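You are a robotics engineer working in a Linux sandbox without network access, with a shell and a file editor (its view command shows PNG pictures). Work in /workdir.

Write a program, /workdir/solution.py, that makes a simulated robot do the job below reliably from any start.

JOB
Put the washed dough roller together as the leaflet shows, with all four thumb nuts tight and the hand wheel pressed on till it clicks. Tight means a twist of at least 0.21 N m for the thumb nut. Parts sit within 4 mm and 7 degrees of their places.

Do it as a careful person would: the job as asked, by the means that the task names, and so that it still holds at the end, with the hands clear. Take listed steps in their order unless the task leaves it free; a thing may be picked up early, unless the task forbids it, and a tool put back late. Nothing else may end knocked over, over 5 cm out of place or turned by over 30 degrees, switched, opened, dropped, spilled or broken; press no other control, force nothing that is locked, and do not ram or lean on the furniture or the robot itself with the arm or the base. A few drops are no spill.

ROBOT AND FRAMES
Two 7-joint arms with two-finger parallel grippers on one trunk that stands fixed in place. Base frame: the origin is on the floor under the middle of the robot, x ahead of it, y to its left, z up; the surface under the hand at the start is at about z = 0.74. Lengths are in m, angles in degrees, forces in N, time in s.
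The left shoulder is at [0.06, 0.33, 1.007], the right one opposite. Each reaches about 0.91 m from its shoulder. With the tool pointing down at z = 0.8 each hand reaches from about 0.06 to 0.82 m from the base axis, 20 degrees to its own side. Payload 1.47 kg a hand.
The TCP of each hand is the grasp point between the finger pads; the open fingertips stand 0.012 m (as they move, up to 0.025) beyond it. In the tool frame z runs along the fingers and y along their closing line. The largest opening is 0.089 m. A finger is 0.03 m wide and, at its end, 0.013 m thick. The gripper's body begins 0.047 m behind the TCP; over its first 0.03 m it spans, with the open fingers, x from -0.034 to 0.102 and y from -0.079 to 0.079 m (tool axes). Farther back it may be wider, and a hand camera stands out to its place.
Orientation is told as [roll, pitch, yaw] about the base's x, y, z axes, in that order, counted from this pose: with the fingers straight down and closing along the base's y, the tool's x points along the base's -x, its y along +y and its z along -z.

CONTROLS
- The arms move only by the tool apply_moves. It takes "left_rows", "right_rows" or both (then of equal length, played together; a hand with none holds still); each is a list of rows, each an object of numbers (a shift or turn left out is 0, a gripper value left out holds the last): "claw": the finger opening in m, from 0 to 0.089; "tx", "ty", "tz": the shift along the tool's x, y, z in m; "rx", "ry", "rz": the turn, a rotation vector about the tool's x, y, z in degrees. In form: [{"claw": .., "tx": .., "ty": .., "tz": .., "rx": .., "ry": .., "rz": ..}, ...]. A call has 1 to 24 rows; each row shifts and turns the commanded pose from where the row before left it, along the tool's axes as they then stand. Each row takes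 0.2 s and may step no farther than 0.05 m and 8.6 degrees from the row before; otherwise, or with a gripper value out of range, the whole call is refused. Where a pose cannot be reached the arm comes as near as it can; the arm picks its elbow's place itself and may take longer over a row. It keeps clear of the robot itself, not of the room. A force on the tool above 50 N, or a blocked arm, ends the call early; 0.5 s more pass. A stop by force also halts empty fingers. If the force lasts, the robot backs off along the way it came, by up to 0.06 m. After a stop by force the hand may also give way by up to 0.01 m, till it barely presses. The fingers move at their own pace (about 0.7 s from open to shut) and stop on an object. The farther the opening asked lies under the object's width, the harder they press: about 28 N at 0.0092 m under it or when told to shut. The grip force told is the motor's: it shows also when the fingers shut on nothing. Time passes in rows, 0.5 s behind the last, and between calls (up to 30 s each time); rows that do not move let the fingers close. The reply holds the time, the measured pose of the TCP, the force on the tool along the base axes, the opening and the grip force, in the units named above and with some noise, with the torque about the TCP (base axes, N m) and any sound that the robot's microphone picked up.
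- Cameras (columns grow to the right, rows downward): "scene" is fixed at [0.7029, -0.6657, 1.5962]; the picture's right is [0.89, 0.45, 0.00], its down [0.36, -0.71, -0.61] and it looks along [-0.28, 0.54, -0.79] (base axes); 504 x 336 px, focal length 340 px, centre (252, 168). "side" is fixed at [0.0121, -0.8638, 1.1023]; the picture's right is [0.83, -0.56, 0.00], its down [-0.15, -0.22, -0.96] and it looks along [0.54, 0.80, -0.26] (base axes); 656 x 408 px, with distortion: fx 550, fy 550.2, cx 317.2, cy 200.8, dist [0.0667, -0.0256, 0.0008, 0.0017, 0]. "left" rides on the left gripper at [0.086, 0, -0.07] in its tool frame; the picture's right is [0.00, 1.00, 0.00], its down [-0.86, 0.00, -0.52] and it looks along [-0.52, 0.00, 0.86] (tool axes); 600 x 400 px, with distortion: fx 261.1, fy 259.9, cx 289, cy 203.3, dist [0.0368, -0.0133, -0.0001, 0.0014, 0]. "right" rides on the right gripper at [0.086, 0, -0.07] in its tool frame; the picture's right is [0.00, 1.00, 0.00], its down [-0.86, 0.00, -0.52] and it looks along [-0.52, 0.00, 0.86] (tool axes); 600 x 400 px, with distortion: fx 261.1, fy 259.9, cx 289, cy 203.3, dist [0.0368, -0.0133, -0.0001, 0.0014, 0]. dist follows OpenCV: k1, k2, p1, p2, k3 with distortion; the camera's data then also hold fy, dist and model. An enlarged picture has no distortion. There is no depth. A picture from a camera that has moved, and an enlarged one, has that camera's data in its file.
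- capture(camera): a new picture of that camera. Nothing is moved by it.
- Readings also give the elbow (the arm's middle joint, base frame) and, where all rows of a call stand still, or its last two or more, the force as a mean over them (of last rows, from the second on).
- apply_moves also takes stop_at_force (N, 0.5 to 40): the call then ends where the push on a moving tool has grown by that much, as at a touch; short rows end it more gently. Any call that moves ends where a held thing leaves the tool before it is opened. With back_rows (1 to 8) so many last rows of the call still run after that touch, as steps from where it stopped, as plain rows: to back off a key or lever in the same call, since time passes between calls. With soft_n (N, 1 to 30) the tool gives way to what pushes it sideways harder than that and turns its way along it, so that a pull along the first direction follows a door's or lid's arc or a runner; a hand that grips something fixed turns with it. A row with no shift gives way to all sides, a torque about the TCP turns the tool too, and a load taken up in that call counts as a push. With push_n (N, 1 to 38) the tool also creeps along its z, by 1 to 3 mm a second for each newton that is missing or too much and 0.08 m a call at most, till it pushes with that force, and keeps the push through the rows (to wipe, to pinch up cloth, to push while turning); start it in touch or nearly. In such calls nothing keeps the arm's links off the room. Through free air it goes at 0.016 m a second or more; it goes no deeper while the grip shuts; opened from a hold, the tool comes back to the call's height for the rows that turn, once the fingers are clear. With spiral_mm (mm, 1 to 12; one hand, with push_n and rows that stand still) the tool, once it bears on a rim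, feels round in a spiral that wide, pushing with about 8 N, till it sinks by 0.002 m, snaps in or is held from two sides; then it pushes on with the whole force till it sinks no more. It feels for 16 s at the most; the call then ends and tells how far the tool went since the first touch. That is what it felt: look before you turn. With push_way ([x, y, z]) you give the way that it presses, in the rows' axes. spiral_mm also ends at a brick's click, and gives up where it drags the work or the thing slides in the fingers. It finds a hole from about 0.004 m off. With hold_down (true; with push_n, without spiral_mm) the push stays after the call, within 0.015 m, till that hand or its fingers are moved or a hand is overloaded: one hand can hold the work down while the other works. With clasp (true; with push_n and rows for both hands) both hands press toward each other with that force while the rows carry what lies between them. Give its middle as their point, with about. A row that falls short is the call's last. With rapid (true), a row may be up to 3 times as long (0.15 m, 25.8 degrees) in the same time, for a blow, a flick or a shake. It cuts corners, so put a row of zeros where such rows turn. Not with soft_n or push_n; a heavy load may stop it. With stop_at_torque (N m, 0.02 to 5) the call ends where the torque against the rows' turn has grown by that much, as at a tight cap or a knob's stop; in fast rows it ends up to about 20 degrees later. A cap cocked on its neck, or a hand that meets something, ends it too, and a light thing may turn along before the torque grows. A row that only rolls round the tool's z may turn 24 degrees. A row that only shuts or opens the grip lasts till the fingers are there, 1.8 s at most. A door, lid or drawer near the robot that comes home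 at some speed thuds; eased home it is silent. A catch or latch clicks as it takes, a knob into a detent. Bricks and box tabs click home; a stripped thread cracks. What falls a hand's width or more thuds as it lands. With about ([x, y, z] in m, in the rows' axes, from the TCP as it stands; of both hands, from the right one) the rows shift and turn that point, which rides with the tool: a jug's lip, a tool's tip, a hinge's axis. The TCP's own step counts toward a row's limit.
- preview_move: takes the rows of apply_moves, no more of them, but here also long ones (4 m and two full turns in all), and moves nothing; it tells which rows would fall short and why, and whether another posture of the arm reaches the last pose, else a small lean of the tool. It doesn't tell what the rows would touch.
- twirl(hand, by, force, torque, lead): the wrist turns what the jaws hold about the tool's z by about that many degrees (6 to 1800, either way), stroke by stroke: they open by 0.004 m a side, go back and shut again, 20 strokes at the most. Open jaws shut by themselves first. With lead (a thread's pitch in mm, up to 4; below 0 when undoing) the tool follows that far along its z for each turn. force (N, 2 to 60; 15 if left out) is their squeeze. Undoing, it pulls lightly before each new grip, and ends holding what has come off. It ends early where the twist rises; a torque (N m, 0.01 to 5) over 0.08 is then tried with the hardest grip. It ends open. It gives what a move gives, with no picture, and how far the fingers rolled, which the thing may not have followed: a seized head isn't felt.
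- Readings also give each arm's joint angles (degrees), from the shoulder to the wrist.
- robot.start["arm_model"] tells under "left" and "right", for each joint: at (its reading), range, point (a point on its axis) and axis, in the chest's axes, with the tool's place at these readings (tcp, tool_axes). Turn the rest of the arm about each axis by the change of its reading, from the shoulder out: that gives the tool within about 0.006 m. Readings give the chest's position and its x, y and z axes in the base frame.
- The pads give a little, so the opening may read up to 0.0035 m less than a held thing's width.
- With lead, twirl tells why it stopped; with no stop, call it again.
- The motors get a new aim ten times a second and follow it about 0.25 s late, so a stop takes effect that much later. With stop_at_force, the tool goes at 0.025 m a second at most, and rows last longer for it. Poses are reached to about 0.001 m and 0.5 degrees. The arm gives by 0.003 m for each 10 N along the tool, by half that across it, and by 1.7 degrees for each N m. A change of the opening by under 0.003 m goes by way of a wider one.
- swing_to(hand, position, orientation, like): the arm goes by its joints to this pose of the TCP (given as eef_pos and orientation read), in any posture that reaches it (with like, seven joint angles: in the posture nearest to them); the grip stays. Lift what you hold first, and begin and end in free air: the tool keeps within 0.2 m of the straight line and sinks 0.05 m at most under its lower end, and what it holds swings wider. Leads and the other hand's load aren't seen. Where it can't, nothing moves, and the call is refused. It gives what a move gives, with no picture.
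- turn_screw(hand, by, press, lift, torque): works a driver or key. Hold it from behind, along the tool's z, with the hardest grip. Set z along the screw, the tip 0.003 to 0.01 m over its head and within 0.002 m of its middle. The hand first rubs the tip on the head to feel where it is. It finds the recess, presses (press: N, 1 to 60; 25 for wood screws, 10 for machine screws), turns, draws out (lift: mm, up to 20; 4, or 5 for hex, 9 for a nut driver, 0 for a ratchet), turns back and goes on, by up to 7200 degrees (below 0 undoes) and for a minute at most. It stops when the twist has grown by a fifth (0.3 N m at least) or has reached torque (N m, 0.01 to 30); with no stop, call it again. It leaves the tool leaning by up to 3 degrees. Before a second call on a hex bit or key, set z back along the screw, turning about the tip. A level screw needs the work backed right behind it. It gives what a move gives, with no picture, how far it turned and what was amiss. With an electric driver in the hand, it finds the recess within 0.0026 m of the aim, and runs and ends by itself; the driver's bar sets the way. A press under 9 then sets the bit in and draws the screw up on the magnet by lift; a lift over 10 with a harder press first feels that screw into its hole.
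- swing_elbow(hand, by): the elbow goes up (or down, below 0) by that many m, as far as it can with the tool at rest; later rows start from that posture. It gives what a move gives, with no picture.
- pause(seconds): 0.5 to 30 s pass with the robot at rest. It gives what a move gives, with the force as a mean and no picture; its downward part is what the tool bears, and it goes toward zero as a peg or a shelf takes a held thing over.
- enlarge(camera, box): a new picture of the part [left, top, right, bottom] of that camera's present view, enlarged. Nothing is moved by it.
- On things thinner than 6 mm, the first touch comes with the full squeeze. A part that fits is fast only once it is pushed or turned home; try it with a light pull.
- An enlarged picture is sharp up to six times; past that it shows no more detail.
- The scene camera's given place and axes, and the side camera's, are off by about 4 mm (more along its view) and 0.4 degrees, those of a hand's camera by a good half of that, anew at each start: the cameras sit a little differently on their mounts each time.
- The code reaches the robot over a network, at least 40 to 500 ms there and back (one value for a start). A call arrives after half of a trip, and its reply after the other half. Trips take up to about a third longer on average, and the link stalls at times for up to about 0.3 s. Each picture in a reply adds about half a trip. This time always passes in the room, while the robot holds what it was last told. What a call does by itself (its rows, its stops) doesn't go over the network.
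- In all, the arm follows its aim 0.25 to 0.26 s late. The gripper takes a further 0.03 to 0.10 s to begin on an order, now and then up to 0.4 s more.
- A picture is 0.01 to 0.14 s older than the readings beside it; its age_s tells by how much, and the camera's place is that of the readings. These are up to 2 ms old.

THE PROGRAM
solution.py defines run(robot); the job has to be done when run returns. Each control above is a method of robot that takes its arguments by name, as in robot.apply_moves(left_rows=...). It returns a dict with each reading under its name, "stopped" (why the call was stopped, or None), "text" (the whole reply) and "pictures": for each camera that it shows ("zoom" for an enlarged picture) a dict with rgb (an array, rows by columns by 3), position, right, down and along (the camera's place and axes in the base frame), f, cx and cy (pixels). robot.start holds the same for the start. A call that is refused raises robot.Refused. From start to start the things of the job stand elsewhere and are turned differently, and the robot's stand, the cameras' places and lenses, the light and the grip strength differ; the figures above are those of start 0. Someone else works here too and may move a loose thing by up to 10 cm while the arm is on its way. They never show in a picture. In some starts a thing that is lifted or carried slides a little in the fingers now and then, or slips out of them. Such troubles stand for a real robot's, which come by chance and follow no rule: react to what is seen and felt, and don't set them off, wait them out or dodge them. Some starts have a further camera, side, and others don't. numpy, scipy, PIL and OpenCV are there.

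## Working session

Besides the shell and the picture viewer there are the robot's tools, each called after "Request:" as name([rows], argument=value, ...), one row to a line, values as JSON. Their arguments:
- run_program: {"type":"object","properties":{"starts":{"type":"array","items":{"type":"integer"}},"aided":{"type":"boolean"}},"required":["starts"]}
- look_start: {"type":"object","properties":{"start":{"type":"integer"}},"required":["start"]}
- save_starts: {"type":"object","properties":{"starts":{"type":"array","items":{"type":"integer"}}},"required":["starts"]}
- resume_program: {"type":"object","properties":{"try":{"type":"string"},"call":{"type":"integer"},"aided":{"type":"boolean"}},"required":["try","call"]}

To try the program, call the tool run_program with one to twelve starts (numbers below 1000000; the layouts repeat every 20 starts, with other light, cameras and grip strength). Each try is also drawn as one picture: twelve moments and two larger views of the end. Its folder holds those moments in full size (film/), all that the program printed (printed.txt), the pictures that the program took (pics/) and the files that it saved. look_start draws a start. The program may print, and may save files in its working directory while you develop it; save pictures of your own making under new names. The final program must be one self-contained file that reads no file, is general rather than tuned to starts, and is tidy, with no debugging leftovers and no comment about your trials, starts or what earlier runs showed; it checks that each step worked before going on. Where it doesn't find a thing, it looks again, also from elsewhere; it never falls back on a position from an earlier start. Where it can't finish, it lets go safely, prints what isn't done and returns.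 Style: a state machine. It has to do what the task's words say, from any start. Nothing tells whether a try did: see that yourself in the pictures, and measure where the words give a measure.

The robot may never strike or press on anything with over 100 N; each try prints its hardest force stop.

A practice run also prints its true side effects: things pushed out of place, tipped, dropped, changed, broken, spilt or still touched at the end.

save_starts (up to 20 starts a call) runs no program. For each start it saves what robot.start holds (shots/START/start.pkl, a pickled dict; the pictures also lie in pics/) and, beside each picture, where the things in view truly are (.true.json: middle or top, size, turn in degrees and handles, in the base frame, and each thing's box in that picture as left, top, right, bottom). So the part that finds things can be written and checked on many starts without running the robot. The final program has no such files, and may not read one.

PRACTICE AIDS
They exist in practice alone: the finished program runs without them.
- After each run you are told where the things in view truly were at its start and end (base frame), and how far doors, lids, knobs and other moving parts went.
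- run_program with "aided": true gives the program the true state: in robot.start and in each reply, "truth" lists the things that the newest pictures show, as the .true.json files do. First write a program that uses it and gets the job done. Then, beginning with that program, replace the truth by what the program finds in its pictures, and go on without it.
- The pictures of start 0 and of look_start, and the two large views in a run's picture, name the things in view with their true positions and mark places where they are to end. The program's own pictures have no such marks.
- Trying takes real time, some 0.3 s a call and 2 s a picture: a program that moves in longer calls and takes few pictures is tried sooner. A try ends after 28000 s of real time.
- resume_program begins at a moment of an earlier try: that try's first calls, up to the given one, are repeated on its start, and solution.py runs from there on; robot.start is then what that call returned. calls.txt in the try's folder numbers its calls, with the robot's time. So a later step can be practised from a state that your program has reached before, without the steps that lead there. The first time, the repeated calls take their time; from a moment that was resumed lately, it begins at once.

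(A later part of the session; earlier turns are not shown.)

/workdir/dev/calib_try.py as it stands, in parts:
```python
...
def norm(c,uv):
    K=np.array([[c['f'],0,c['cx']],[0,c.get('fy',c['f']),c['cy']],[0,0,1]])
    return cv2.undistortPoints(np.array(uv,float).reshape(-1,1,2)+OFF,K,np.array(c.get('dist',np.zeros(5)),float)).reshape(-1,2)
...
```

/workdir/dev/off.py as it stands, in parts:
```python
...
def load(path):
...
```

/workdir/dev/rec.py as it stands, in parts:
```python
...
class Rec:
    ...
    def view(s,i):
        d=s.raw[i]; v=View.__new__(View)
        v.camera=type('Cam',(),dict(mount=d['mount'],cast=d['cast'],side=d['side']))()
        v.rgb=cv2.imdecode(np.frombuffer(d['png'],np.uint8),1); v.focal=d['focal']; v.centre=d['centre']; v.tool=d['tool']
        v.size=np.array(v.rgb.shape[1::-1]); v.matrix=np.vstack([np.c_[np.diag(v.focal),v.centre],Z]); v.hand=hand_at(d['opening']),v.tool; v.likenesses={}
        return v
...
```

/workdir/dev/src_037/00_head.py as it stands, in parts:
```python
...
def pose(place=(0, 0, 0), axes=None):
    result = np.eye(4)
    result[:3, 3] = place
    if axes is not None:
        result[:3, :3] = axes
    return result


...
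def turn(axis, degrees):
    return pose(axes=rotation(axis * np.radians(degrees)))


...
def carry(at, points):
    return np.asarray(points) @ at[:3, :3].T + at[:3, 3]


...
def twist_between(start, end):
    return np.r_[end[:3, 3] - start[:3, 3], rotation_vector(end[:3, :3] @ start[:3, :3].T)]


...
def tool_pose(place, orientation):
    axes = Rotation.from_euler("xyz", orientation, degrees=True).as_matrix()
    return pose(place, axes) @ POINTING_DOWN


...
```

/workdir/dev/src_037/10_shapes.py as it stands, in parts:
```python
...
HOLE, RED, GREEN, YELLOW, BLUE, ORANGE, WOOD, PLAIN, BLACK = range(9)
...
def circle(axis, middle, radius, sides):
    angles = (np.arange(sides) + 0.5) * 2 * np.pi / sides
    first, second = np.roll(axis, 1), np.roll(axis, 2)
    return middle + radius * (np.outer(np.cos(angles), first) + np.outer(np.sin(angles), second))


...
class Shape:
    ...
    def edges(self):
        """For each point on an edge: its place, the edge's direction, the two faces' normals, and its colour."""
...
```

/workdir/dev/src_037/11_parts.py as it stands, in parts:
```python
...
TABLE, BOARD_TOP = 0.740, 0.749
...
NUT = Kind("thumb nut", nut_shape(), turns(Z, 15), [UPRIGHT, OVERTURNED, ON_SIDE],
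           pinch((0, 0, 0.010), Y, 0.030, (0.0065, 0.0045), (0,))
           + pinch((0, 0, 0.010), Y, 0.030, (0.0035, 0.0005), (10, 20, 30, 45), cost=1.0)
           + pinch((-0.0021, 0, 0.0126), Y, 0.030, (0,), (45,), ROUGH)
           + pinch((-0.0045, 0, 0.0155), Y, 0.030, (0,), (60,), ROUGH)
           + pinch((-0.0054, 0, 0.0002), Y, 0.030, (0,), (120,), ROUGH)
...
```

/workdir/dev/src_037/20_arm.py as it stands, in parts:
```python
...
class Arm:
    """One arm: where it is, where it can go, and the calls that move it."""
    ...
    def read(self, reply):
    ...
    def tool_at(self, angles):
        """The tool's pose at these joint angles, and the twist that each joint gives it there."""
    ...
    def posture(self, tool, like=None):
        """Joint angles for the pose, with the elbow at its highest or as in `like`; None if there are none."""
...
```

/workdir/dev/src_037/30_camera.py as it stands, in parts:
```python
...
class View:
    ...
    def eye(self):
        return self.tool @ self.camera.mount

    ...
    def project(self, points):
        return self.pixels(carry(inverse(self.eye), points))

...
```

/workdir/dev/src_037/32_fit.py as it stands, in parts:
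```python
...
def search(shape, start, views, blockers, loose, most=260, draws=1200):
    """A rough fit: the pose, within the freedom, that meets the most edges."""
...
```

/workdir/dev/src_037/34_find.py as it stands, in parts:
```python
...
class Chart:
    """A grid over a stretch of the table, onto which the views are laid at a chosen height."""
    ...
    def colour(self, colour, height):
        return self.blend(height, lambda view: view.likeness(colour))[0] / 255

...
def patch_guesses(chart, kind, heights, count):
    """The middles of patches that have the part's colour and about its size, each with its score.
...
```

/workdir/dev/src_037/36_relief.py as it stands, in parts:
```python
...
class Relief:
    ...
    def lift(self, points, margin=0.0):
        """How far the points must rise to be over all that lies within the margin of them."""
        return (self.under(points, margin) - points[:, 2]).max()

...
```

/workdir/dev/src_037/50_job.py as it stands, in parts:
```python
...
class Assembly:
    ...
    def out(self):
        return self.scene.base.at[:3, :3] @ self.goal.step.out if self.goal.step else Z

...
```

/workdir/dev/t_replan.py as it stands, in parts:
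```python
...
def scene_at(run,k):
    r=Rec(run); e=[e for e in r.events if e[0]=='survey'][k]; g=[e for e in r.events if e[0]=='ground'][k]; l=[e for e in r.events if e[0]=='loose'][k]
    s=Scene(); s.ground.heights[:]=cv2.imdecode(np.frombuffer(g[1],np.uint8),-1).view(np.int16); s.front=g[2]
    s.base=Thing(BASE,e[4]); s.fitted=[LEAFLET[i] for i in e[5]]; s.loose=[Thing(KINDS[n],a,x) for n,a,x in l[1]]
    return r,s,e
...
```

```bash
cd /workdir; sed -n 128,200p runs/038_start303/log.txt | sed -E "s/\{'hand.*'like': (\[[^]]*\])\}/SW \1/; s/([0-9]\.[0-9])[0-9]{5,}/\1/g; s/ F\[[^]]*\] T\[[^]]*\]//" | grep -v " fit " | cut -c1-200; head -3 runs/038_start303/calls.txt | cut -c1-300; python - <<'EOF'
import pickle,glob
d=pickle.load(open(sorted(glob.glob('/workdir/shots/*/start.pkl'))[0],'rb'))
print(d['arm_model']['left'])
EOF
```

```text
  209.0   379 #100 CHOOSE steel roller
  212.2   383 #101      r 0r SW [28.2, -27.4, 3.5e-14, 141.5, -0.0, 65.9, 11.3] p[ 353.  -171.8  976.2] o[   0.     0.1 -163. ] w49.2 e[ -1.4 -37.  129.1] 
  215.1   389 #103      r 0r SW [13.6, -10.3, -2.9e-14, 129.8, -0.0, 60.5, 36.6] p[ 458.9 -233.1  958. ] o[  0.1   0.1 157.1] w49.2 e[  5.8 -33.4 130.4] 
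  215.1   391 #104   orient gap block v[27, 28] sup 0.74/0.69 n 288 d[0.6 1.1 0.7] z[ 0.   0.1 10. ]  0.3s
  215.1   391 #104 PLAN gap block
  218.7   395 #105      r 0r SW [-43.3, -45.2, -2.5e-14, 135.5, -0.0, 89.7, 37.1] p[ 238.9 -500.2 1080.2] o[ 0.   0.  99.6] w49.2 e[ -6.8 -21.8 125.1] 
  218.7   397 #106   plan left cost 2.9 grip p[ 0.   0.  23.8] z[ 0.  0. -1.] w0.028 open 0.046 pick 0.0 goal [85.  0. 78.] 0.6s
  218.7   397 #106 PICK gap block
  224.8   404 #107      l 24r  p[ 424.2 -217.4  900.7] o[ 0.1 -0.4 90.2] w88.7 e[ 12.7   8.5 116.4] 
  226.0   406 #108      l 2r  p[ 423.6 -218.   900.2] o[ 0.1 -0.3 90.3] w88.7 e[ 12.4   8.5 116.5] 
  227.7   408 #109      l 4r  p[ 426.9 -217.9  843.9] o[-0.1 -0.6 90.8] w45.8 e[ 12.8   7.6 114.8] 
  231.5   413 #111      l 8r {'stop_at_force': 5} p[ 426.4 -217.9  797.6] o[-0.1 -0.6 90.8] w45.8 e[ 12.3   6.4 113. ] 
  233.5   417 #112      l 6r {'stop_at_force': 5} p[ 425.8 -217.9  789.7] o[ 0.1 -0.1 90.3] w45.8 e[ 12.4   6.6 112.9] 
  235.3   419 #113      l 1r  p[ 425.8 -217.9  789.8] o[ 0.1  0.  90.3] w27.5 e[ 12.4   6.6 112.9] 
  237.5   422 #114      l 6r  p[ 426.9 -217.8  815. ] o[ 0.1 -0.1 90.3] w27.5 e[ 12.6   7.1 113.9] 
  237.5   422 #114 CARRY gap block
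  240.1   426 #115      l 7r  p[ 405.6 -102.8  848.3] o[-0.3  0.  83.2] w27.5 e[  7.6  12.7 122.5] 
  242.2   430 #116      l 6r  p[ 408.3 -103.5  965.9] o[-0.3  0.  83.3] w27.5 e[  7.6  16.3 125.5] 
  242.2   431 #117    REFUSED swing_to it found no way there; nothing moved SW [44.0, -1.5, 2.7e-14, 119.2, 0.0, 62.2, -59.9]
  244.8   435 #118      l 6r  p[389.6  10.2 963.1] o[ 0.1  0.  75.7] w27.5 e[ 11.2  32.  129.9] 
  244.8   438 #119 INSERT gap block
  248.8   444 #120      l 8r {'stop_at_force': 5} p[391.5   8.9 920.8] o[ 0.   0.  76.2] w27.5 e[  8.7  27.1 129.8] 
  250.3   446 #121      l 3r  p[390.8   9.4 921.2] o[ 0.   0.  76.2] w27.5 e[  8.9  27.3 130. ] 
  256.1   458 #122      l 23r {'stop_at_force': 5} p[391.1  10.5 842.9] o[ 0.  -0.5 75.7] w27.5 e[  7.5  20.6 127.6] stopped in row 20 (left hand): the force on the tool changed by as much as was aske
  256.1   458 #122 RELEASE gap block
  257.3   460 #123      l 1r  p[391.1  10.4 843.1] o[ 0.  -0.5 75.7] w36.5 e[  7.5  20.6 127.6] 
  260.2   463 #124      l 10r  p[392.4  10.8 953.9] o[ 0.  -0.5 75.7] w36.5 e[ 10.6  30.6 130.2] 
  260.2   463 #124 CHECK gap block
  262.0   466 #125      l 4r  p[391.2  10.8 989.6] o[ 0.  -0.5 75.7] w36.5 e[ 12.   33.2 130.1] 
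  264.1   469 #126      l 6r  p[ 368.5   93.5 1029.2] o[ 0.   0.3 55.9] w36.5 e[ 14.2  45.5 126.3] 
  267.2   474 #128      l 8r  p[ 449.8   71.3 1028.3] o[-0.2  0.  96. ] w36.5 e[ 12.3  34.4 130.1] 
  267.2   476 #129 CHOOSE gap block
  271.1   480 #130      l 17r  p[ 362.2  224.4 1051. ] o[ -0.2   0.4 126.4] w36.5 e[  4.1  50.7 124.6] the left forearm leant on something, up to 24 N stops so far: 1 stopped in row 8 (left hand): the
  272.4   483 #131      l 12r  p[ 355.7  235.1 1053.9] o[ -0.3   0.4 130.7] w36.5 e[  3.2  51.2 124. ] the left forearm leant on something, up to 35 N stops so far: 2 stopped in row 2 (left hand): the
  276.9   488 #132      l 18r  p[ 282.8 -226.2  973.5] o[ 0.1  0.  73.2] w36.5 e[  7.5  14.7 124.2] the left forearm leant on something, up to 14 N stops so far: 2 
  279.9   494 #134      l 8r  p[ 423.4 -194.6  955.5] o[  0.1   0.  113.2] w36.5 e[ 12.8  11.4 120. ] stops so far: 2 
  279.9   496 #135   orient gap block v[33, 34] sup 0.67/0.62 n 304 d[-1.1 -0.1 -8.5] z[-0.  0. 10.]  0.3s
  279.9   496 #135 PLAN gap block
  285.5   502 #136      l 24r  p[ 313.4  180.6 1028.8] o[ -0.3   0.5 156. ] w36.5 e[  5.3  51.9 123.5] the left forearm leant on something, up to 32 N stops so far: 3 stopped in row 16 (left hand): th
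  285.5   502 #136 TROUBLE plan Trouble('the left hand did not get there (stopped in row 16 (left hand): the arm was blocked (forearm on something outside); the commanded pose is now the measured one)
  285.5   502 #136 RECOVER gap block
  286.9   504 #137      l 3r  p[ 314.2  180.5 1039.7] o[ -0.2   0.5 156. ] w36.5 e[  6.   51.7 123.6] the left forearm leant on something, up to 7 N stops so far: 3 
  286.9   504 #137 SURVEY gap block
  290.4   507 #138      l 13r  p[ 608.1  281.3 1046.1] o[-0.1 -7.7 80.1] w36.5 e[ 23.2  44.5 121.8] stops so far: 3 
  291.8   509 #139      l 1r  p[ 607.9  281.3 1046.2] o[-0.1 -7.7 80.1] w88.3 e[ 23.   44.5 122.1] stops so far: 3 
  294.6   514 #141      l 12r  p[ 501.   329.  1051.6] o[ -5.3   0.2 116.4] w88.3 e[ 10.2  50.9 124.2] the left forearm leant on something, up to 20 N stops so far: 4 stopped in row 7 (left hand): the
  299.1   519 #142      l 18r  p[ 399.5  108.2 1055.4] o[  -0.1    4.8 -119.6] w88.3 e[  8.   38.1 130.1] the left forearm leant on something, up to 16 N stops so far: 4 
  303.6   525 #144      l 0r SW [34.4, 20.9, -1.9e-14, 75.9, -4.1, 80.1, 55.0] p[ 558.1    8.8 1055.5] o[   0.1    4.8 -159.8] w88.3 e[ 18.9  24.4 126.1] stops so far: 4 
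  308.1   531 #146      l 0r SW [30.9, 24.6, 3.5e-15, 73.2, -12.0, 80.4, -97.1] p[ 602.1   60.2 1042.4] o[  0.  -12.   49.9] w88.3 e[ 20.6  24.6 125.3] stops so far: 4 
  311.2   538 #148      l 0r SW [-31.2, -52.8, -7.2e-15, 138.9, -0.0, 93.9, -59.9] p[ 239.7  439.5 1079.8] o[  0.1   0.  151.3] w88.3 e[-11.9  23.1 122.8] stops so far: 4 
  314.8   542 #149      r 0r SW [6.1, 13.2, -1.7e-15, 87.5, -8.1, 78.6, -92.2] p[ 608.1 -303.1 1047.9] o[  0.   -8.1 -80. ] w49.2 e[ 17.7 -32.1 128. ] stops so far: 4 
  316.3   543 #150      r 1r  p[ 607.2 -302.7 1047.9] o[  0.   -8.  -80.1] w88.6 e[ 17.8 -32.2 128.1] stops so far: 4 
  318.9   548 #152      r 0r SW [-15.1, -29.9, 2.4e-14, 131.9, 5.9, 72.4, -46.6] p[ 402.6 -400.2 1054.9] o[  -0.1    8.1 -149.9] w88.6 e[ -3.8 -30.3 128.6] stops so far: 4 
  323.4   555 #154      r 0r SW [33.6, -16.3, -1.2e-14, 119.3, -5.1, 77.4, 94.7] p[ 398.3 -128.2 1055. ] o[ -0.1   5.  120.2] w88.6 e[  2.9 -34.3 130.4] stops so far: 4 
  325.8   559 #156      r 0r SW [32.6, 18.2, -1.4e-14, 79.8, -4.0, 78.8, 53.3] p[ 557.5  -29.6 1055.4] o[ -0.1   4.8 160.2] w88.6 e[ 18.  -25.1 126.7] stops so far: 4 
  330.5   567 #158      r 0r SW [29.1, 21.8, 2.1e-15, 77.4, -11.9, 78.7, -98.6] p[ 602.1  -81.3 1042.5] o[  0.1 -12.1 -49.8] w88.6 e[ 19.7 -25.5 125.7] stops so far: 4 
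  330.5   574 #159   scene [('base', [473, -11, 746]), ('feed table', [535, 179, 762]), ('feed table', [535, 342, 762]), ('wooden roller', [456, 260, 768]), ('top bar', [615, 185, 761]), ('top bar', [
  330.5   574 #159 CHOOSE gap block
  338.9   580 #160      r 0r SW [-5.0, -42.8, 1.1e-14, 150.0, -0.0, 72.7, -91.7] p[ 323.4 -353.4  983.6] o[  0.    0.3 -93.4] w88.6 e[-10.1 -31.9 126. ] stops so far: 4 
  341.9   585 #162      r 0r SW [-24.3, -46.8, -7.1e-14, 156.9, -0.0, 69.8, -31.0] p[ 284.2 -431.9  953.9] o[  -0.2    0.1 -173.3] w88.6 e[-10.1 -25.6 124.4] stops so far: 4 
  341.9   587 #163   orient gap block v[44, 45] sup 0.72/0.67 n 302 d[ 0.8 -0.7 -8.2] z[-0.3  0.  10. ]  0.3s
  341.9   587 #163 PLAN gap block
  341.9   589 #164   plan right cost 3.1 grip p[ 0.   0.  23.8] z[ 0.  0. -1.] w0.028 open 0.046 pick 0.2 goal [-85.   0.  78.] 0.2s
1 2.8 s swing_to
2 4.9 s swing_to
3 5.3 s capture
{'at': [34.79, -11.72, 3.76, 115.44, 0.78, 76.23, -141.67], 'range': [[-175.0, 175.0], [-116.0, 118.0], [-175.0, 175.0], [-3.0, 181.0], [-175.0, 175.0], [-95.0, 178.0], [-175.0, 175.0]], 'point': [[0.06, 0.33, 0.0], [0.06, 0.33, 0.0], [0.0111, 0.364, 0.2869], [0.0513, 0.3319, 0.2975], [0.3262, 0.1135, 0.2915], [0.3262, 0.1135, 0.2915], [0.3859, 0.0664, 0.1945]], 'axis': [[0.0, 0.0, -1.0], [0.5706, 0.8212, 0.0], [0.1669, -0.1159, -0.9791], [0.6221, 0.7828, 0.0133], [-0.7625, 0.6018, 0.2375], [0.6196, 0.7849, 0.0002], [-0.0005, 0.0002, 1.0]], 'slides': [False, False, False, False, False, False, False], 'tcp': [0.386, 0.0664, 0.0447], 'tool_axes': [[-1.0, -0.0007, -0.0005], [-0.0007, 1.0, -0.0002], [0.0005, -0.0002, -1.0]]}
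```

```bash
cd /workdir; cat > dev/t_295.py <<'EOF'
__name__='x'; exec(open('/workdir/dev/t_replan.py').read().split("if len(sys.argv)>3")[0])
run='038_start295'; ims=[]
for k in (0,5,8,9):
    r,s,e=scene_at(run,k); views=[r.view(i) for i in e[2]]; P=np.array([[.355,-.317,.747]])
    print(k,e[1],'lift',s.ground.lift(P))
    v=min(views,key=lambda v:np.linalg.norm(v.project(P)[0]-v.size/2)); c=v.project(P)[0]
    ims.append(cv2.warpAffine(v.rgb,np.array([[3,0,300-3*c[0]],[0,3,200-3*c[1]]]),(600,400),flags=cv2.INTER_CUBIC))
    h=s.ground.heights; i,j=int((-.317+.85)*1000),355
    g=np.clip(h[i-200:i+200,j-300:j+300]/2.2,0,255).astype(np.uint8); g=np.dstack([g]*3); cv2.circle(g,(300,200),15,(255,0,0),1); ims.append(g)
Image.fromarray(np.vstack([np.hstack(ims[i:i+2]) for i in range(0,8,2)])).save('/tmp/n295.png')
EOF
python dev/t_295.py
```

```text
0 20 lift -0.007000000000000006
5 576 lift -0.007000000000000006
8 742 lift -0.007000000000000006
9 763 lift -0.007000000000000006
```

View /tmp/n295.png

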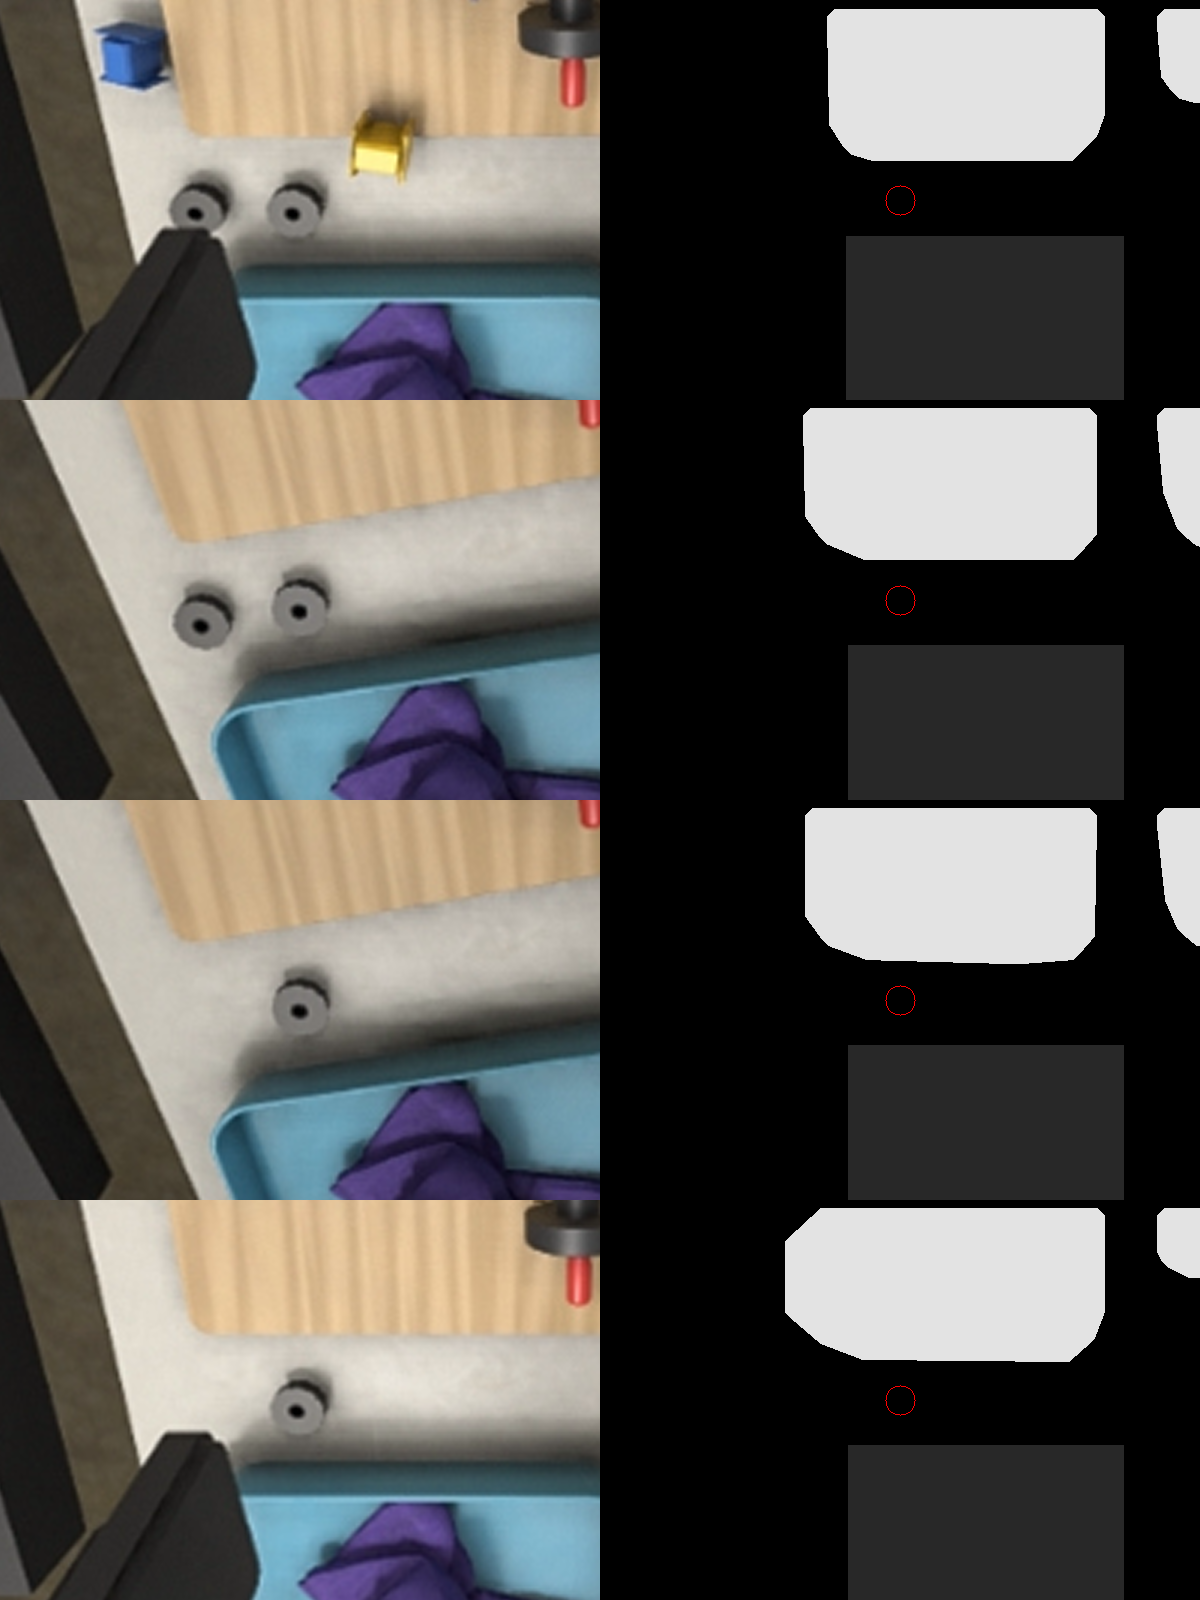

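```bash
cd /workdir; grep -c "leant" runs/02[2-9]*/log.txt runs/03*/log.txt | grep -v ":0"; cat > dev/t_j3.py <<'EOF'
exec(open('/workdir/dev/off.py').read())
import re
from scipy.optimize import least_squares
d=pickle.load(open(sorted(glob.glob('/workdir/shots/*/start.pkl'))[0],'rb')); rb=types.SimpleNamespace(start=d)
A={h[0]:Arm(rb,h) for h in ('left','right')}
def elbow(arm,q):
    at=np.eye(4)
    for (point,axis,first),a in list(zip(arm.joints,q))[:3]: at=at@pose(point)@turn(axis,a-first)@pose(-point)
    return carry(at,arm.joints[3][0])
def ik(arm,tool,e,q0):
    f=lambda q: np.r_[twist_between(arm.tool_at(q)[0],tool)*(1,1,1,.2,.2,.2),elbow(arm,q)-e]
    r=least_squares(f,q0,x_scale=50,max_nfev=25); return r.x,np.abs(r.fun).max()
num=lambda s: np.array(s.split(),float)
def calls(run):
    for l in open(f'/workdir/runs/{run}/log.txt'):
        m=re.search(r'#(\d+) +([lr]) (\d+)r (.*) p\[([^]]*)\] o\[([^]]*)\].* w([\d.]+) e\[([^]]*)\]',l)
        if m: yield int(m[1]),m[2],int(m[3]),m[4],tool_pose(num(m[5])/1000,num(m[6])),num(m[8])/100
if len(sys.argv)>1 and sys.argv[1]=='q':
    q=None
    for n,h,rows,opt,tool,e in calls(sys.argv[2]):
        if h=='l' and int(sys.argv[3])<=n<=int(sys.argv[4]):
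            if q is None or 'like' in opt: q=np.array(A[h].posture(tool))
            q,err=ik(A[h],tool,e,q); print(n,rows,(tool[:3,3]*1000).round(),q.round(),round(err,4))
elif len(sys.argv)>1 and sys.argv[1]=='all':
    for p in sorted(glob.glob('/workdir/runs/03[0-278]*/log.txt')):
        run=p.split('/')[-2]; last={}; out=[]; top=0
        for n,h,rows,opt,tool,e in calls(run):
            if h in last and rows and np.linalg.norm((tool-last[h])[:2,3])>.12: out.append(f'{h}{n}:{np.linalg.norm((tool-last[h])[:2,3]):.2f}')
            last[h]=tool
            if h=='l': top=max(top,e[1])
        print(run,f'elbow y {top:.2f}',' '.join(out))
EOF
python dev/t_j3.py q 038_start303 95 148; python dev/t_j3.py all; grep -h -c REFUSED runs/03[0-278]*/log.txt | tr '\n' ' '
```

```text
runs/038_start303/log.txt:7
107 24 [ 424. -217.  901.] [ 84.  51. -48.  66.  36.  77. -50.] 0.0007
108 2 [ 424. -218.  900.] [ 84.  51. -48.  67.  37.  77. -50.] 0.0007
109 4 [ 427. -218.  844.] [ 83.  54. -45.  70.  37.  71. -51.] 0.0006
111 8 [ 426. -218.  798.] [ 85.  59. -46.  72.  42.  67. -53.] 0.0018
112 6 [ 426. -218.  790.] [ 84.  58. -45.  73.  41.  65. -54.] 0.0003
113 1 [ 426. -218.  790.] [ 84.  58. -45.  73.  42.  65. -54.] 0.0002
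114 6 [ 427. -218.  815.] [ 84.  56. -45.  72.  39.  67. -53.] 0.0003
115 7 [ 406. -103.  848.] [ 98.  36. -55. 105.  35.  57. -68.] 0.0005
116 6 [ 408. -104.  966.] [100.  28. -61.  95.  25.  71. -62.] 0.0016
118 6 [390.  10. 963.] [120.  -6. -74. 119.  -7.  63. -55.] 0.0008
120 8 [392.   9. 921.] [117.   5. -74. 123.   6.  56. -64.] 0.0005
121 3 [391.   9. 921.] [116.   4. -73. 123.   5.  56. -64.] 0.0021
122 23 [391.  10. 843.] [105.  19. -62. 128.  22.  46. -77.] 0.0011
123 1 [391.  10. 843.] [105.  19. -63. 128.  22.  46. -77.] 0.0011
124 10 [392.  11. 954.] [123.  -3. -78. 120.  -4.  61. -57.] 0.0019
125 4 [391.  11. 990.] [121.  -9. -73. 116. -10.  68. -52.] 0.0024
126 6 [ 368.   94. 1029.] [107. -35. -55. 123. -28.  81. -61.] 0.0009
128 8 [ 450.   71. 1028.] [114. -10. -76. 109. -10.  74. -42.] 0.0033
130 17 [ 362.  224. 1051.] [ 74. -44. -38. 131. -26.  86.  -8.] 0.0007
131 12 [ 356.  235. 1054.] [ 72. -46. -37. 132. -26.  87.  -4.] 0.0008
132 18 [ 283. -226.  974.] [ 95.  29. -36.  82.  18.  74. -49.] 0.0006
134 8 [ 423. -195.  956.] [ 82.  42. -43.  69.  27.  79. -25.] 0.0001
136 24 [ 313.  181. 1029.] [ 79. -48. -34. 138. -25.  84.  33.] 0.0013
137 3 [ 314.  180. 1040.] [ 81. -47. -34. 136. -25.  86.  34.] 0.0016
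138 13 [ 608.  281. 1046.] [132. -43. -92.  84. -50.  96. -65.] 0.0015
139 1 [ 608.  281. 1046.] [131. -42. -93.  84. -49.  96. -65.] 0.0008
141 12 [ 501.  329. 1052.] [ 88. -42. -64. 113. -41.  85. -31.] 0.0006
142 18 [ 400.  108. 1055.] [ 77. -17. -36. 116. -15.  80. 106.] 0.0015
144 0 [ 558.    9. 1056.] [33. 21.  2. 76. -5. 80. 55.] 0.0
146 0 [ 602.   60. 1042.] [ 29.  24.   3.  74. -13.  80. -97.] 0.0007
148 0 [ 240.  440. 1080.] [-29. -53.  -1. 139.  -1.  94. -59.] 0.0024
030_start248 elbow y 0.45 r21:0.70 l24:0.61 l32:0.15 l51:0.68 l63:0.25 l105:0.67 l117:0.16 l138:0.67 l150:0.58 r194:0.67 r385:0.69 l532:0.64 l544:0.33 l580:0.68 r598:0.70
030_start249 elbow y 0.46 r21:0.67 l24:0.62 l37:0.23 r156:0.70 r164:0.63 r184:0.64 r351:0.70 l393:0.65 r479:0.61 r518:0.70 r656:0.69
030_start250 elbow y 0.38 l12:0.60 r128:0.70 r139:0.39 r162:0.29 r177:0.63 l222:0.62 r224:0.66 l287:0.68 l296:0.64 l307:0.14 l315:0.16 l317:0.13
030_start251 elbow y 0.38 l12:0.60 l324:0.59
030_start252 elbow y 0.49 l29:0.62 l41:0.14 l54:0.34 l62:0.17 l64:0.17 r145:0.25 r155:0.47 l157:0.64 l169:0.32 r254:0.24 r259:0.13 r268:0.23 l286:0.69 l511:0.69 l512:0.17 l521:0.30 l523:0.30
030_start253 elbow y 0.49 r115:0.68 l354:0.62 l489:0.66 r613:0.65
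030_start254 elbow y 0.42 r45:0.68 r269:0.66 l282:0.66 l292:0.21 l295:0.18 r370:0.68 r481:0.69 r655:0.65
030_start255 elbow y 0.53 r110:0.65 l127:0.68 l136:0.38 l147:0.14 l222:0.68 l251:0.67 r413:0.68 r463:0.69 l476:0.68 l477:0.14 l485:0.32 r552:0.64
030_start256 elbow y 0.45 r42:0.67 r235:0.64 r251:0.70 r417:0.70 r465:0.68 l478:0.68 l479:0.14 l487:0.35 r553:0.69
030_start257 elbow y 0.41 r102:0.65 r463:0.67 r543:0.64
031_start258 elbow y 0.50 r23:0.65 l25:0.61 l33:0.27 l214:0.64 l371:0.69 r495:0.71
031_start259 elbow y 0.58 r27:0.68 l100:0.66 r212:0.69 r334:0.69 r392:0.62 r508:0.69 l547:0.67 l556:0.23 l559:0.32 l595:0.25
031_start260 elbow y 0.43 l12:0.64 r131:0.63 r207:0.63 l389:0.50 l439:0.60
031_start261 elbow y 0.51 l27:0.61 l38:0.16 l52:0.36 l60:0.13 l62:0.16 l247:0.67 l256:0.18 l258:0.24 l330:0.65 r478:0.69
031_start262 elbow y 0.49 l104:0.68 r160:0.70 r446:0.68 r532:0.69
031_start263 elbow y 0.38 l116:0.69
031_start264 elbow y 0.43 r193:0.62 r242:0.62 r263:0.71 l338:0.64
031_start265 elbow y 0.37 l52:0.69 l61:0.15 l63:0.18 l78:0.28 l148:0.69 l159:0.18 l171:0.12 r297:0.63 r411:0.29 l423:0.69
031_start266 elbow y 0.45 r21:0.67 l24:0.64 l130:0.69 l138:0.14 l141:0.17 l317:0.66 r453:0.68
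031_start267 elbow y 0.41 r79:0.68 l138:0.64 l231:0.67 r478:0.67 r530:0.69
031_start268 elbow y 0.45 r23:0.69 l26:0.62 l35:0.15 l63:0.68 l76:0.25 l117:0.67 l127:0.16 l148:0.67 l163:0.65 l171:0.65 l180:0.34 r312:0.69 r373:0.62 r485:0.70 l516:0.68 r540:0.70
031_start269 elbow y 0.41 r21:0.67 l24:0.62 l39:0.23 r171:0.71 r179:0.64 r201:0.63 r293:0.64 l332:0.65 l454:0.66 r468:0.69 r647:0.69
032_start270 elbow y 0.38 l126:0.62 r128:0.66
032_start271 elbow y 0.39 l12:0.60 r850:0.13 r868:0.24 r871:0.27 r874:0.18 r878:0.41 r888:0.22 r892:0.16 r895:0.13 r897:0.27 r902:0.42 r912:0.22 r916:0.16 r919:0.38 r922:0.18 r924:0.37 r934:0.19 r938:0.16 r940:0.28 r942:0.28 r952:0.22 r956:0.16 r958:0.16 r960:0.27 r962:0.36 r972:0.23 r976:0.16 r978:0.38 r980:0.37 r990:0.22 r994:0.16 r996:0.28 r998:0.28 r1008:0.22 r1012:0.16 r1014:0.16 r1016:0.27 r1018:0.35 r1028:0.22 r1032:0.16
032_start272 elbow y 0.49 l29:0.62 l40:0.14 l55:0.34 l63:0.20 l65:0.14 r106:0.57 r123:0.65 r141:0.63 r188:0.25 r198:0.47 l200:0.64 l209:0.32 r286:0.24 r291:0.13 r300:0.23 l321:0.69 l573:0.69 l574:0.17 l582:0.29
032_start273 elbow y 0.49 r114:0.68 l379:0.62 r578:0.65
032_start274 elbow y 0.43 r49:0.68 r265:0.66 l278:0.66 l287:0.21 l290:0.18 l309:0.56 l319:0.63 r337:0.66 r365:0.68 r469:0.62 r538:0.69 r627:0.65
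032_start275 elbow y 0.52 r23:0.70 r92:0.69 r169:0.65 l186:0.68 r235:0.12 r246:0.35 r337:0.35 r343:0.12 r345:0.43 l347:0.68 r370:0.23 r374:0.15 l376:0.67 r508:0.46 r547:0.68 r600:0.69 l613:0.68 l614:0.14 l622:0.32 r691:0.64
032_start276 elbow y 0.47 r44:0.67 r245:0.64 r264:0.70 r389:0.15 r400:0.41 l402:0.60 r442:0.27 r446:0.20 l448:0.66 r494:0.30 r499:0.14 r507:0.26 r509:0.15 r535:0.68 r542:0.23 r546:0.32 l548:0.68 l549:0.14 l557:0.32 l560:0.24 r611:0.34 r614:0.20 r618:0.14 r621:0.33 r652:0.69
032_start277 elbow y 0.40 r103:0.65 l304:0.66 l313:0.26 r466:0.67
032_start278 elbow y 0.50 r21:0.71 l24:0.61 l32:0.27 l217:0.64 r266:0.63 l410:0.69 r540:0.70
032_start279 elbow y 0.45 r29:0.68 r172:0.69 r301:0.69 r378:0.62 r493:0.69 r551:0.70
032_start280 elbow y 0.43 l10:0.64 r83:0.63 r163:0.63 l344:0.46 l345:0.15 l399:0.60
032_start281 elbow y 0.51 l27:0.62 l38:0.16 l55:0.37 l64:0.13 l66:0.16 r209:0.63 l288:0.67 l297:0.18 l299:0.24 l363:0.65 r520:0.69
037_start283 elbow y 0.38 l110:0.69
037_start284 elbow y 0.43 r178:0.71 l297:0.64
037_start285 elbow y 0.37 l55:0.69 l64:0.18 l66:0.15 l79:0.28 l151:0.69 l161:0.18 r296:0.62 r399:0.67 l446:0.62
037_start286 elbow y 0.46 r23:0.68 l26:0.64 l35:0.12 l131:0.69 l140:0.15 l143:0.17 r447:0.68
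037_start287 elbow y 0.41 r66:0.68 l121:0.64 l213:0.67 r446:0.67 r496:0.70
037_start288 elbow y 0.45 r23:0.70 l26:0.62 l34:0.15 l55:0.68 l67:0.25 l111:0.67 l123:0.15 l146:0.67 l162:0.65 l170:0.65 l179:0.34 r217:0.64 r345:0.69 r401:0.62 l488:0.64 l499:0.31 l529:0.17 l531:0.12 l533:0.68 r568:0.70
037_start289 elbow y 0.41 r21:0.67 l24:0.62 l36:0.23 r120:0.64 r188:0.71 r196:0.63 r216:0.62 l348:0.65 r424:0.61 r460:0.70 l520:0.66 l528:0.14 r634:0.69
037_start290 elbow y 0.38 l101:0.62 r103:0.66 l168:0.67 l177:0.28 l500:0.65
037_start291 elbow y 0.38 l12:0.60 l332:0.59
037_start292 elbow y 0.49 l27:0.61 l40:0.14 l58:0.34 l67:0.20 l70:0.14 r111:0.57 l157:0.64 l166:0.32 l274:0.69 r329:0.65 l544:0.69 l545:0.17 l554:0.30 l556:0.30
037_start293 elbow y 0.49 r102:0.68 l367:0.62 r574:0.65
037_start294 elbow y 0.43 r50:0.68 r284:0.65 l297:0.66 l306:0.21 l309:0.18 r354:0.68 r492:0.69 r661:0.65
038_start295 elbow y 0.53 r21:0.68 r92:0.69 r165:0.65 l182:0.68 l191:0.37 l203:0.14 l370:0.60 l398:0.67 r539:0.69 r636:0.68 l649:0.68 l650:0.14 l658:0.36 r705:0.69 r848:0.69 l892:0.68 l893:0.14 l902:0.34 r972:0.64
038_start296 elbow y 0.44 r42:0.67 r253:0.64 r269:0.69 r480:0.70 r531:0.68 l544:0.68 l545:0.14 l553:0.35 l556:0.21 r626:0.69
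038_start297 elbow y 0.41 r103:0.64 r464:0.67 r542:0.64
038_start298 elbow y 0.49 r23:0.66 l26:0.61 l34:0.27 r161:0.70 l296:0.64 l455:0.67 r610:0.71
038_start299 elbow y 0.46 r21:0.71 r146:0.69 r265:0.69 r326:0.63 r438:0.69 r488:0.71
038_start300 elbow y 0.43 l12:0.61 r71:0.63 r148:0.63 l401:0.46 l402:0.15 l478:0.60 r594:0.70 r605:0.22 r643:0.37 r645:0.12
038_start301 elbow y 0.51 l27:0.62 l38:0.16 l59:0.36 l71:0.13 l73:0.17 l281:0.67 l290:0.18 l292:0.24 l359:0.65 r519:0.69
038_start302 elbow y 0.49 l108:0.68 r164:0.70 r256:0.68 r275:0.66 r525:0.69
038_start303 elbow y 0.52 l107:0.69 l130:0.18 l132:0.47 l134:0.14 l136:0.39 l138:0.31 l142:0.24
038_start304 elbow y 0.43 l196:0.64 l310:0.64 l524:0.57 r597:0.63
038_start305 elbow y 0.37 l51:0.69 l61:0.15 l63:0.17 l77:0.29 l148:0.69 l156:0.12 l158:0.18 l173:0.12 r366:0.63 r399:0.66 l561:0.62
038_start306 elbow y 0.46 r21:0.68 l24:0.64 l128:0.69 l136:0.14 l139:0.17 r269:0.62 r501:0.68
1 1 0 0 2 0 1 0 0 0 0 1 0 1 0 1 0 1 1 0 0 1 0 0 2 0 1 0 1 0 0 0 0 1 1 0 0 1 0 1 1 0 0 3 0 1 0 1 0 0 0 0 1 0 1 1 0 1 
```

```bash
cd /workdir; cat > dev/t_295b.py <<'EOF'
__name__='x'; exec(open('/workdir/dev/t_replan.py').read().split("if len(sys.argv)>3")[0])
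run='038_start295'; ims=[]
for k in (0,5,8,9):
    r,s,e=scene_at(run,k); views=[r.view(i) for i in e[2]]; P=np.array([.355,-.317])
    chart=Chart(views,(s.front+.002,-.45),(.9,.1),.002,[s.base.body])
    gs=patch_guesses(chart,NUT,np.array([TABLE,BOARD_TOP])+1.2*.0075,40); gs.sort(key=lambda g:-g[1])
    print(k,[((g[0][:2]*1000).round().tolist(),round(g[1],2)) for g in gs[:8]], 'true',[round(g[1],2) for g in gs if np.linalg.norm(g[0][:2]-P)<.02])
    t=chart.colour(BLACK,TABLE+.009); ed=np.linalg.norm(chart.edges(TABLE+.015),axis=2)
    ims.append(np.hstack([cv2.resize((255*x[:130,:230]).clip(0,255).astype(np.uint8),None,fx=2.5,fy=2.5) for x in (t,ed)]))
Image.fromarray(np.vstack(ims)).save('/tmp/n295b.png')
EOF
python dev/t_295b.py; cat dev/t_n3.py
```

```text
"""re-run the small-part search on recorded surveys; compare with what was found then"""
import sys; a=sys.argv; sys.argv=a[:1]
exec(open('/workdir/dev/t_replan.py').read())
for run in a[1:]:
    leaf=[]; r=Rec(run); ev=r.events; idx=[i for i,e in enumerate(ev) if e[0]=='survey']
    for k,i0 in enumerate(idx):
        e=ev[i0]
        try: g=[x for x in ev[i0:] if x[0]=='ground'][0]; l=[x for x in ev[i0:] if x[0]=='loose'][0]
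        except IndexError: continue
        s=Scene(); s.front=g[2]
        s.base=Thing(BASE,e[4] if e[4] is not None else [f for f in r.fits('measure') if f.kind is BASE][0].start); s.fitted=[LEAFLET[i] for i in e[5]]; s.loose=[Thing(KINDS[n],x,y) for n,x,y in l[1] if not KINDS[n].patch]
        old=[Thing(KINDS[n],x,y) for n,x,y in l[1] if KINDS[n].patch]
        views=[r.view(i) for i in e[2]]; s.leaflet=leaf=find_leaflet(views) or leaf; chart=s.chart(views,.002,s.bodies()+[(Shape([x]),UPRIGHT) for x in s.leaflet],s.front+.002); s.map_ground(chart)
        for kind in sorted([KINDS[n] for n in e[3]],key=lambda k:-k.patch):
            if kind.patch:
                s.mishap=Thing(kind,UPRIGHT) if k and kind.name==list(e[3])[0] else None
                s.find_small(chart,kind,e[3][kind.name])
        new=[t for t in s.loose if t.kind.patch]
        def ver(t): return int(any(x[0]=='orient' and x[2]==t.kind.name and x[7][1]>.45 and np.linalg.norm((carry(x[7][0],t.kind.core)-t.middle)[:2])<.025 for x in ev[i0:]))
        def only(A,B): return [(t.kind.name,(t.middle*1000).astype(int).tolist(),ver(t)) for t in A if not any(u.kind is t.kind and np.linalg.norm(u.middle-t.middle)<.02 for u in B)]
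        if only(old,new) or only(new,old): print(run,k,'OLD',only(old,new),'NEW',only(new,old),flush=True)
    print(run,len(idx),flush=True)Traceback (most recent call last):
  File "/workdir/dev/t_295b.py", line 5, in <module>
    chart=Chart(views,(s.front+.002,-.45),(.9,.1),.002,[s.base.body])
  File "/workdir/dev/all.py", line 1095, in __init__
    self.hide(known)
    ~~~~~~~~~^^^^^^^
  File "/workdir/dev/all.py", line 1100, in hide
    mask[view.covered(shape.solids, at, 1)] = 0
         ~~~~~~~~~~~~^^^^^^^^^^^^^^^^^^^^^
  File "/workdir/dev/all.py", line 817, in covered
    mask, into = np.zeros(self.size[::-1], np.uint8), inverse(self.eye) @ at
                                                      ~~~~~~~~~~~~~~~~~~^~~~
ValueError: matmul: Input operand 1 does not have enough dimensions (has 0, gufunc core with signature (n?,k),(k,m?)->(n?,m?) requires 1)
```

View /tmp/n295b.png

```text
The path /tmp/n295b.png does not exist. Please provide a valid path.
```

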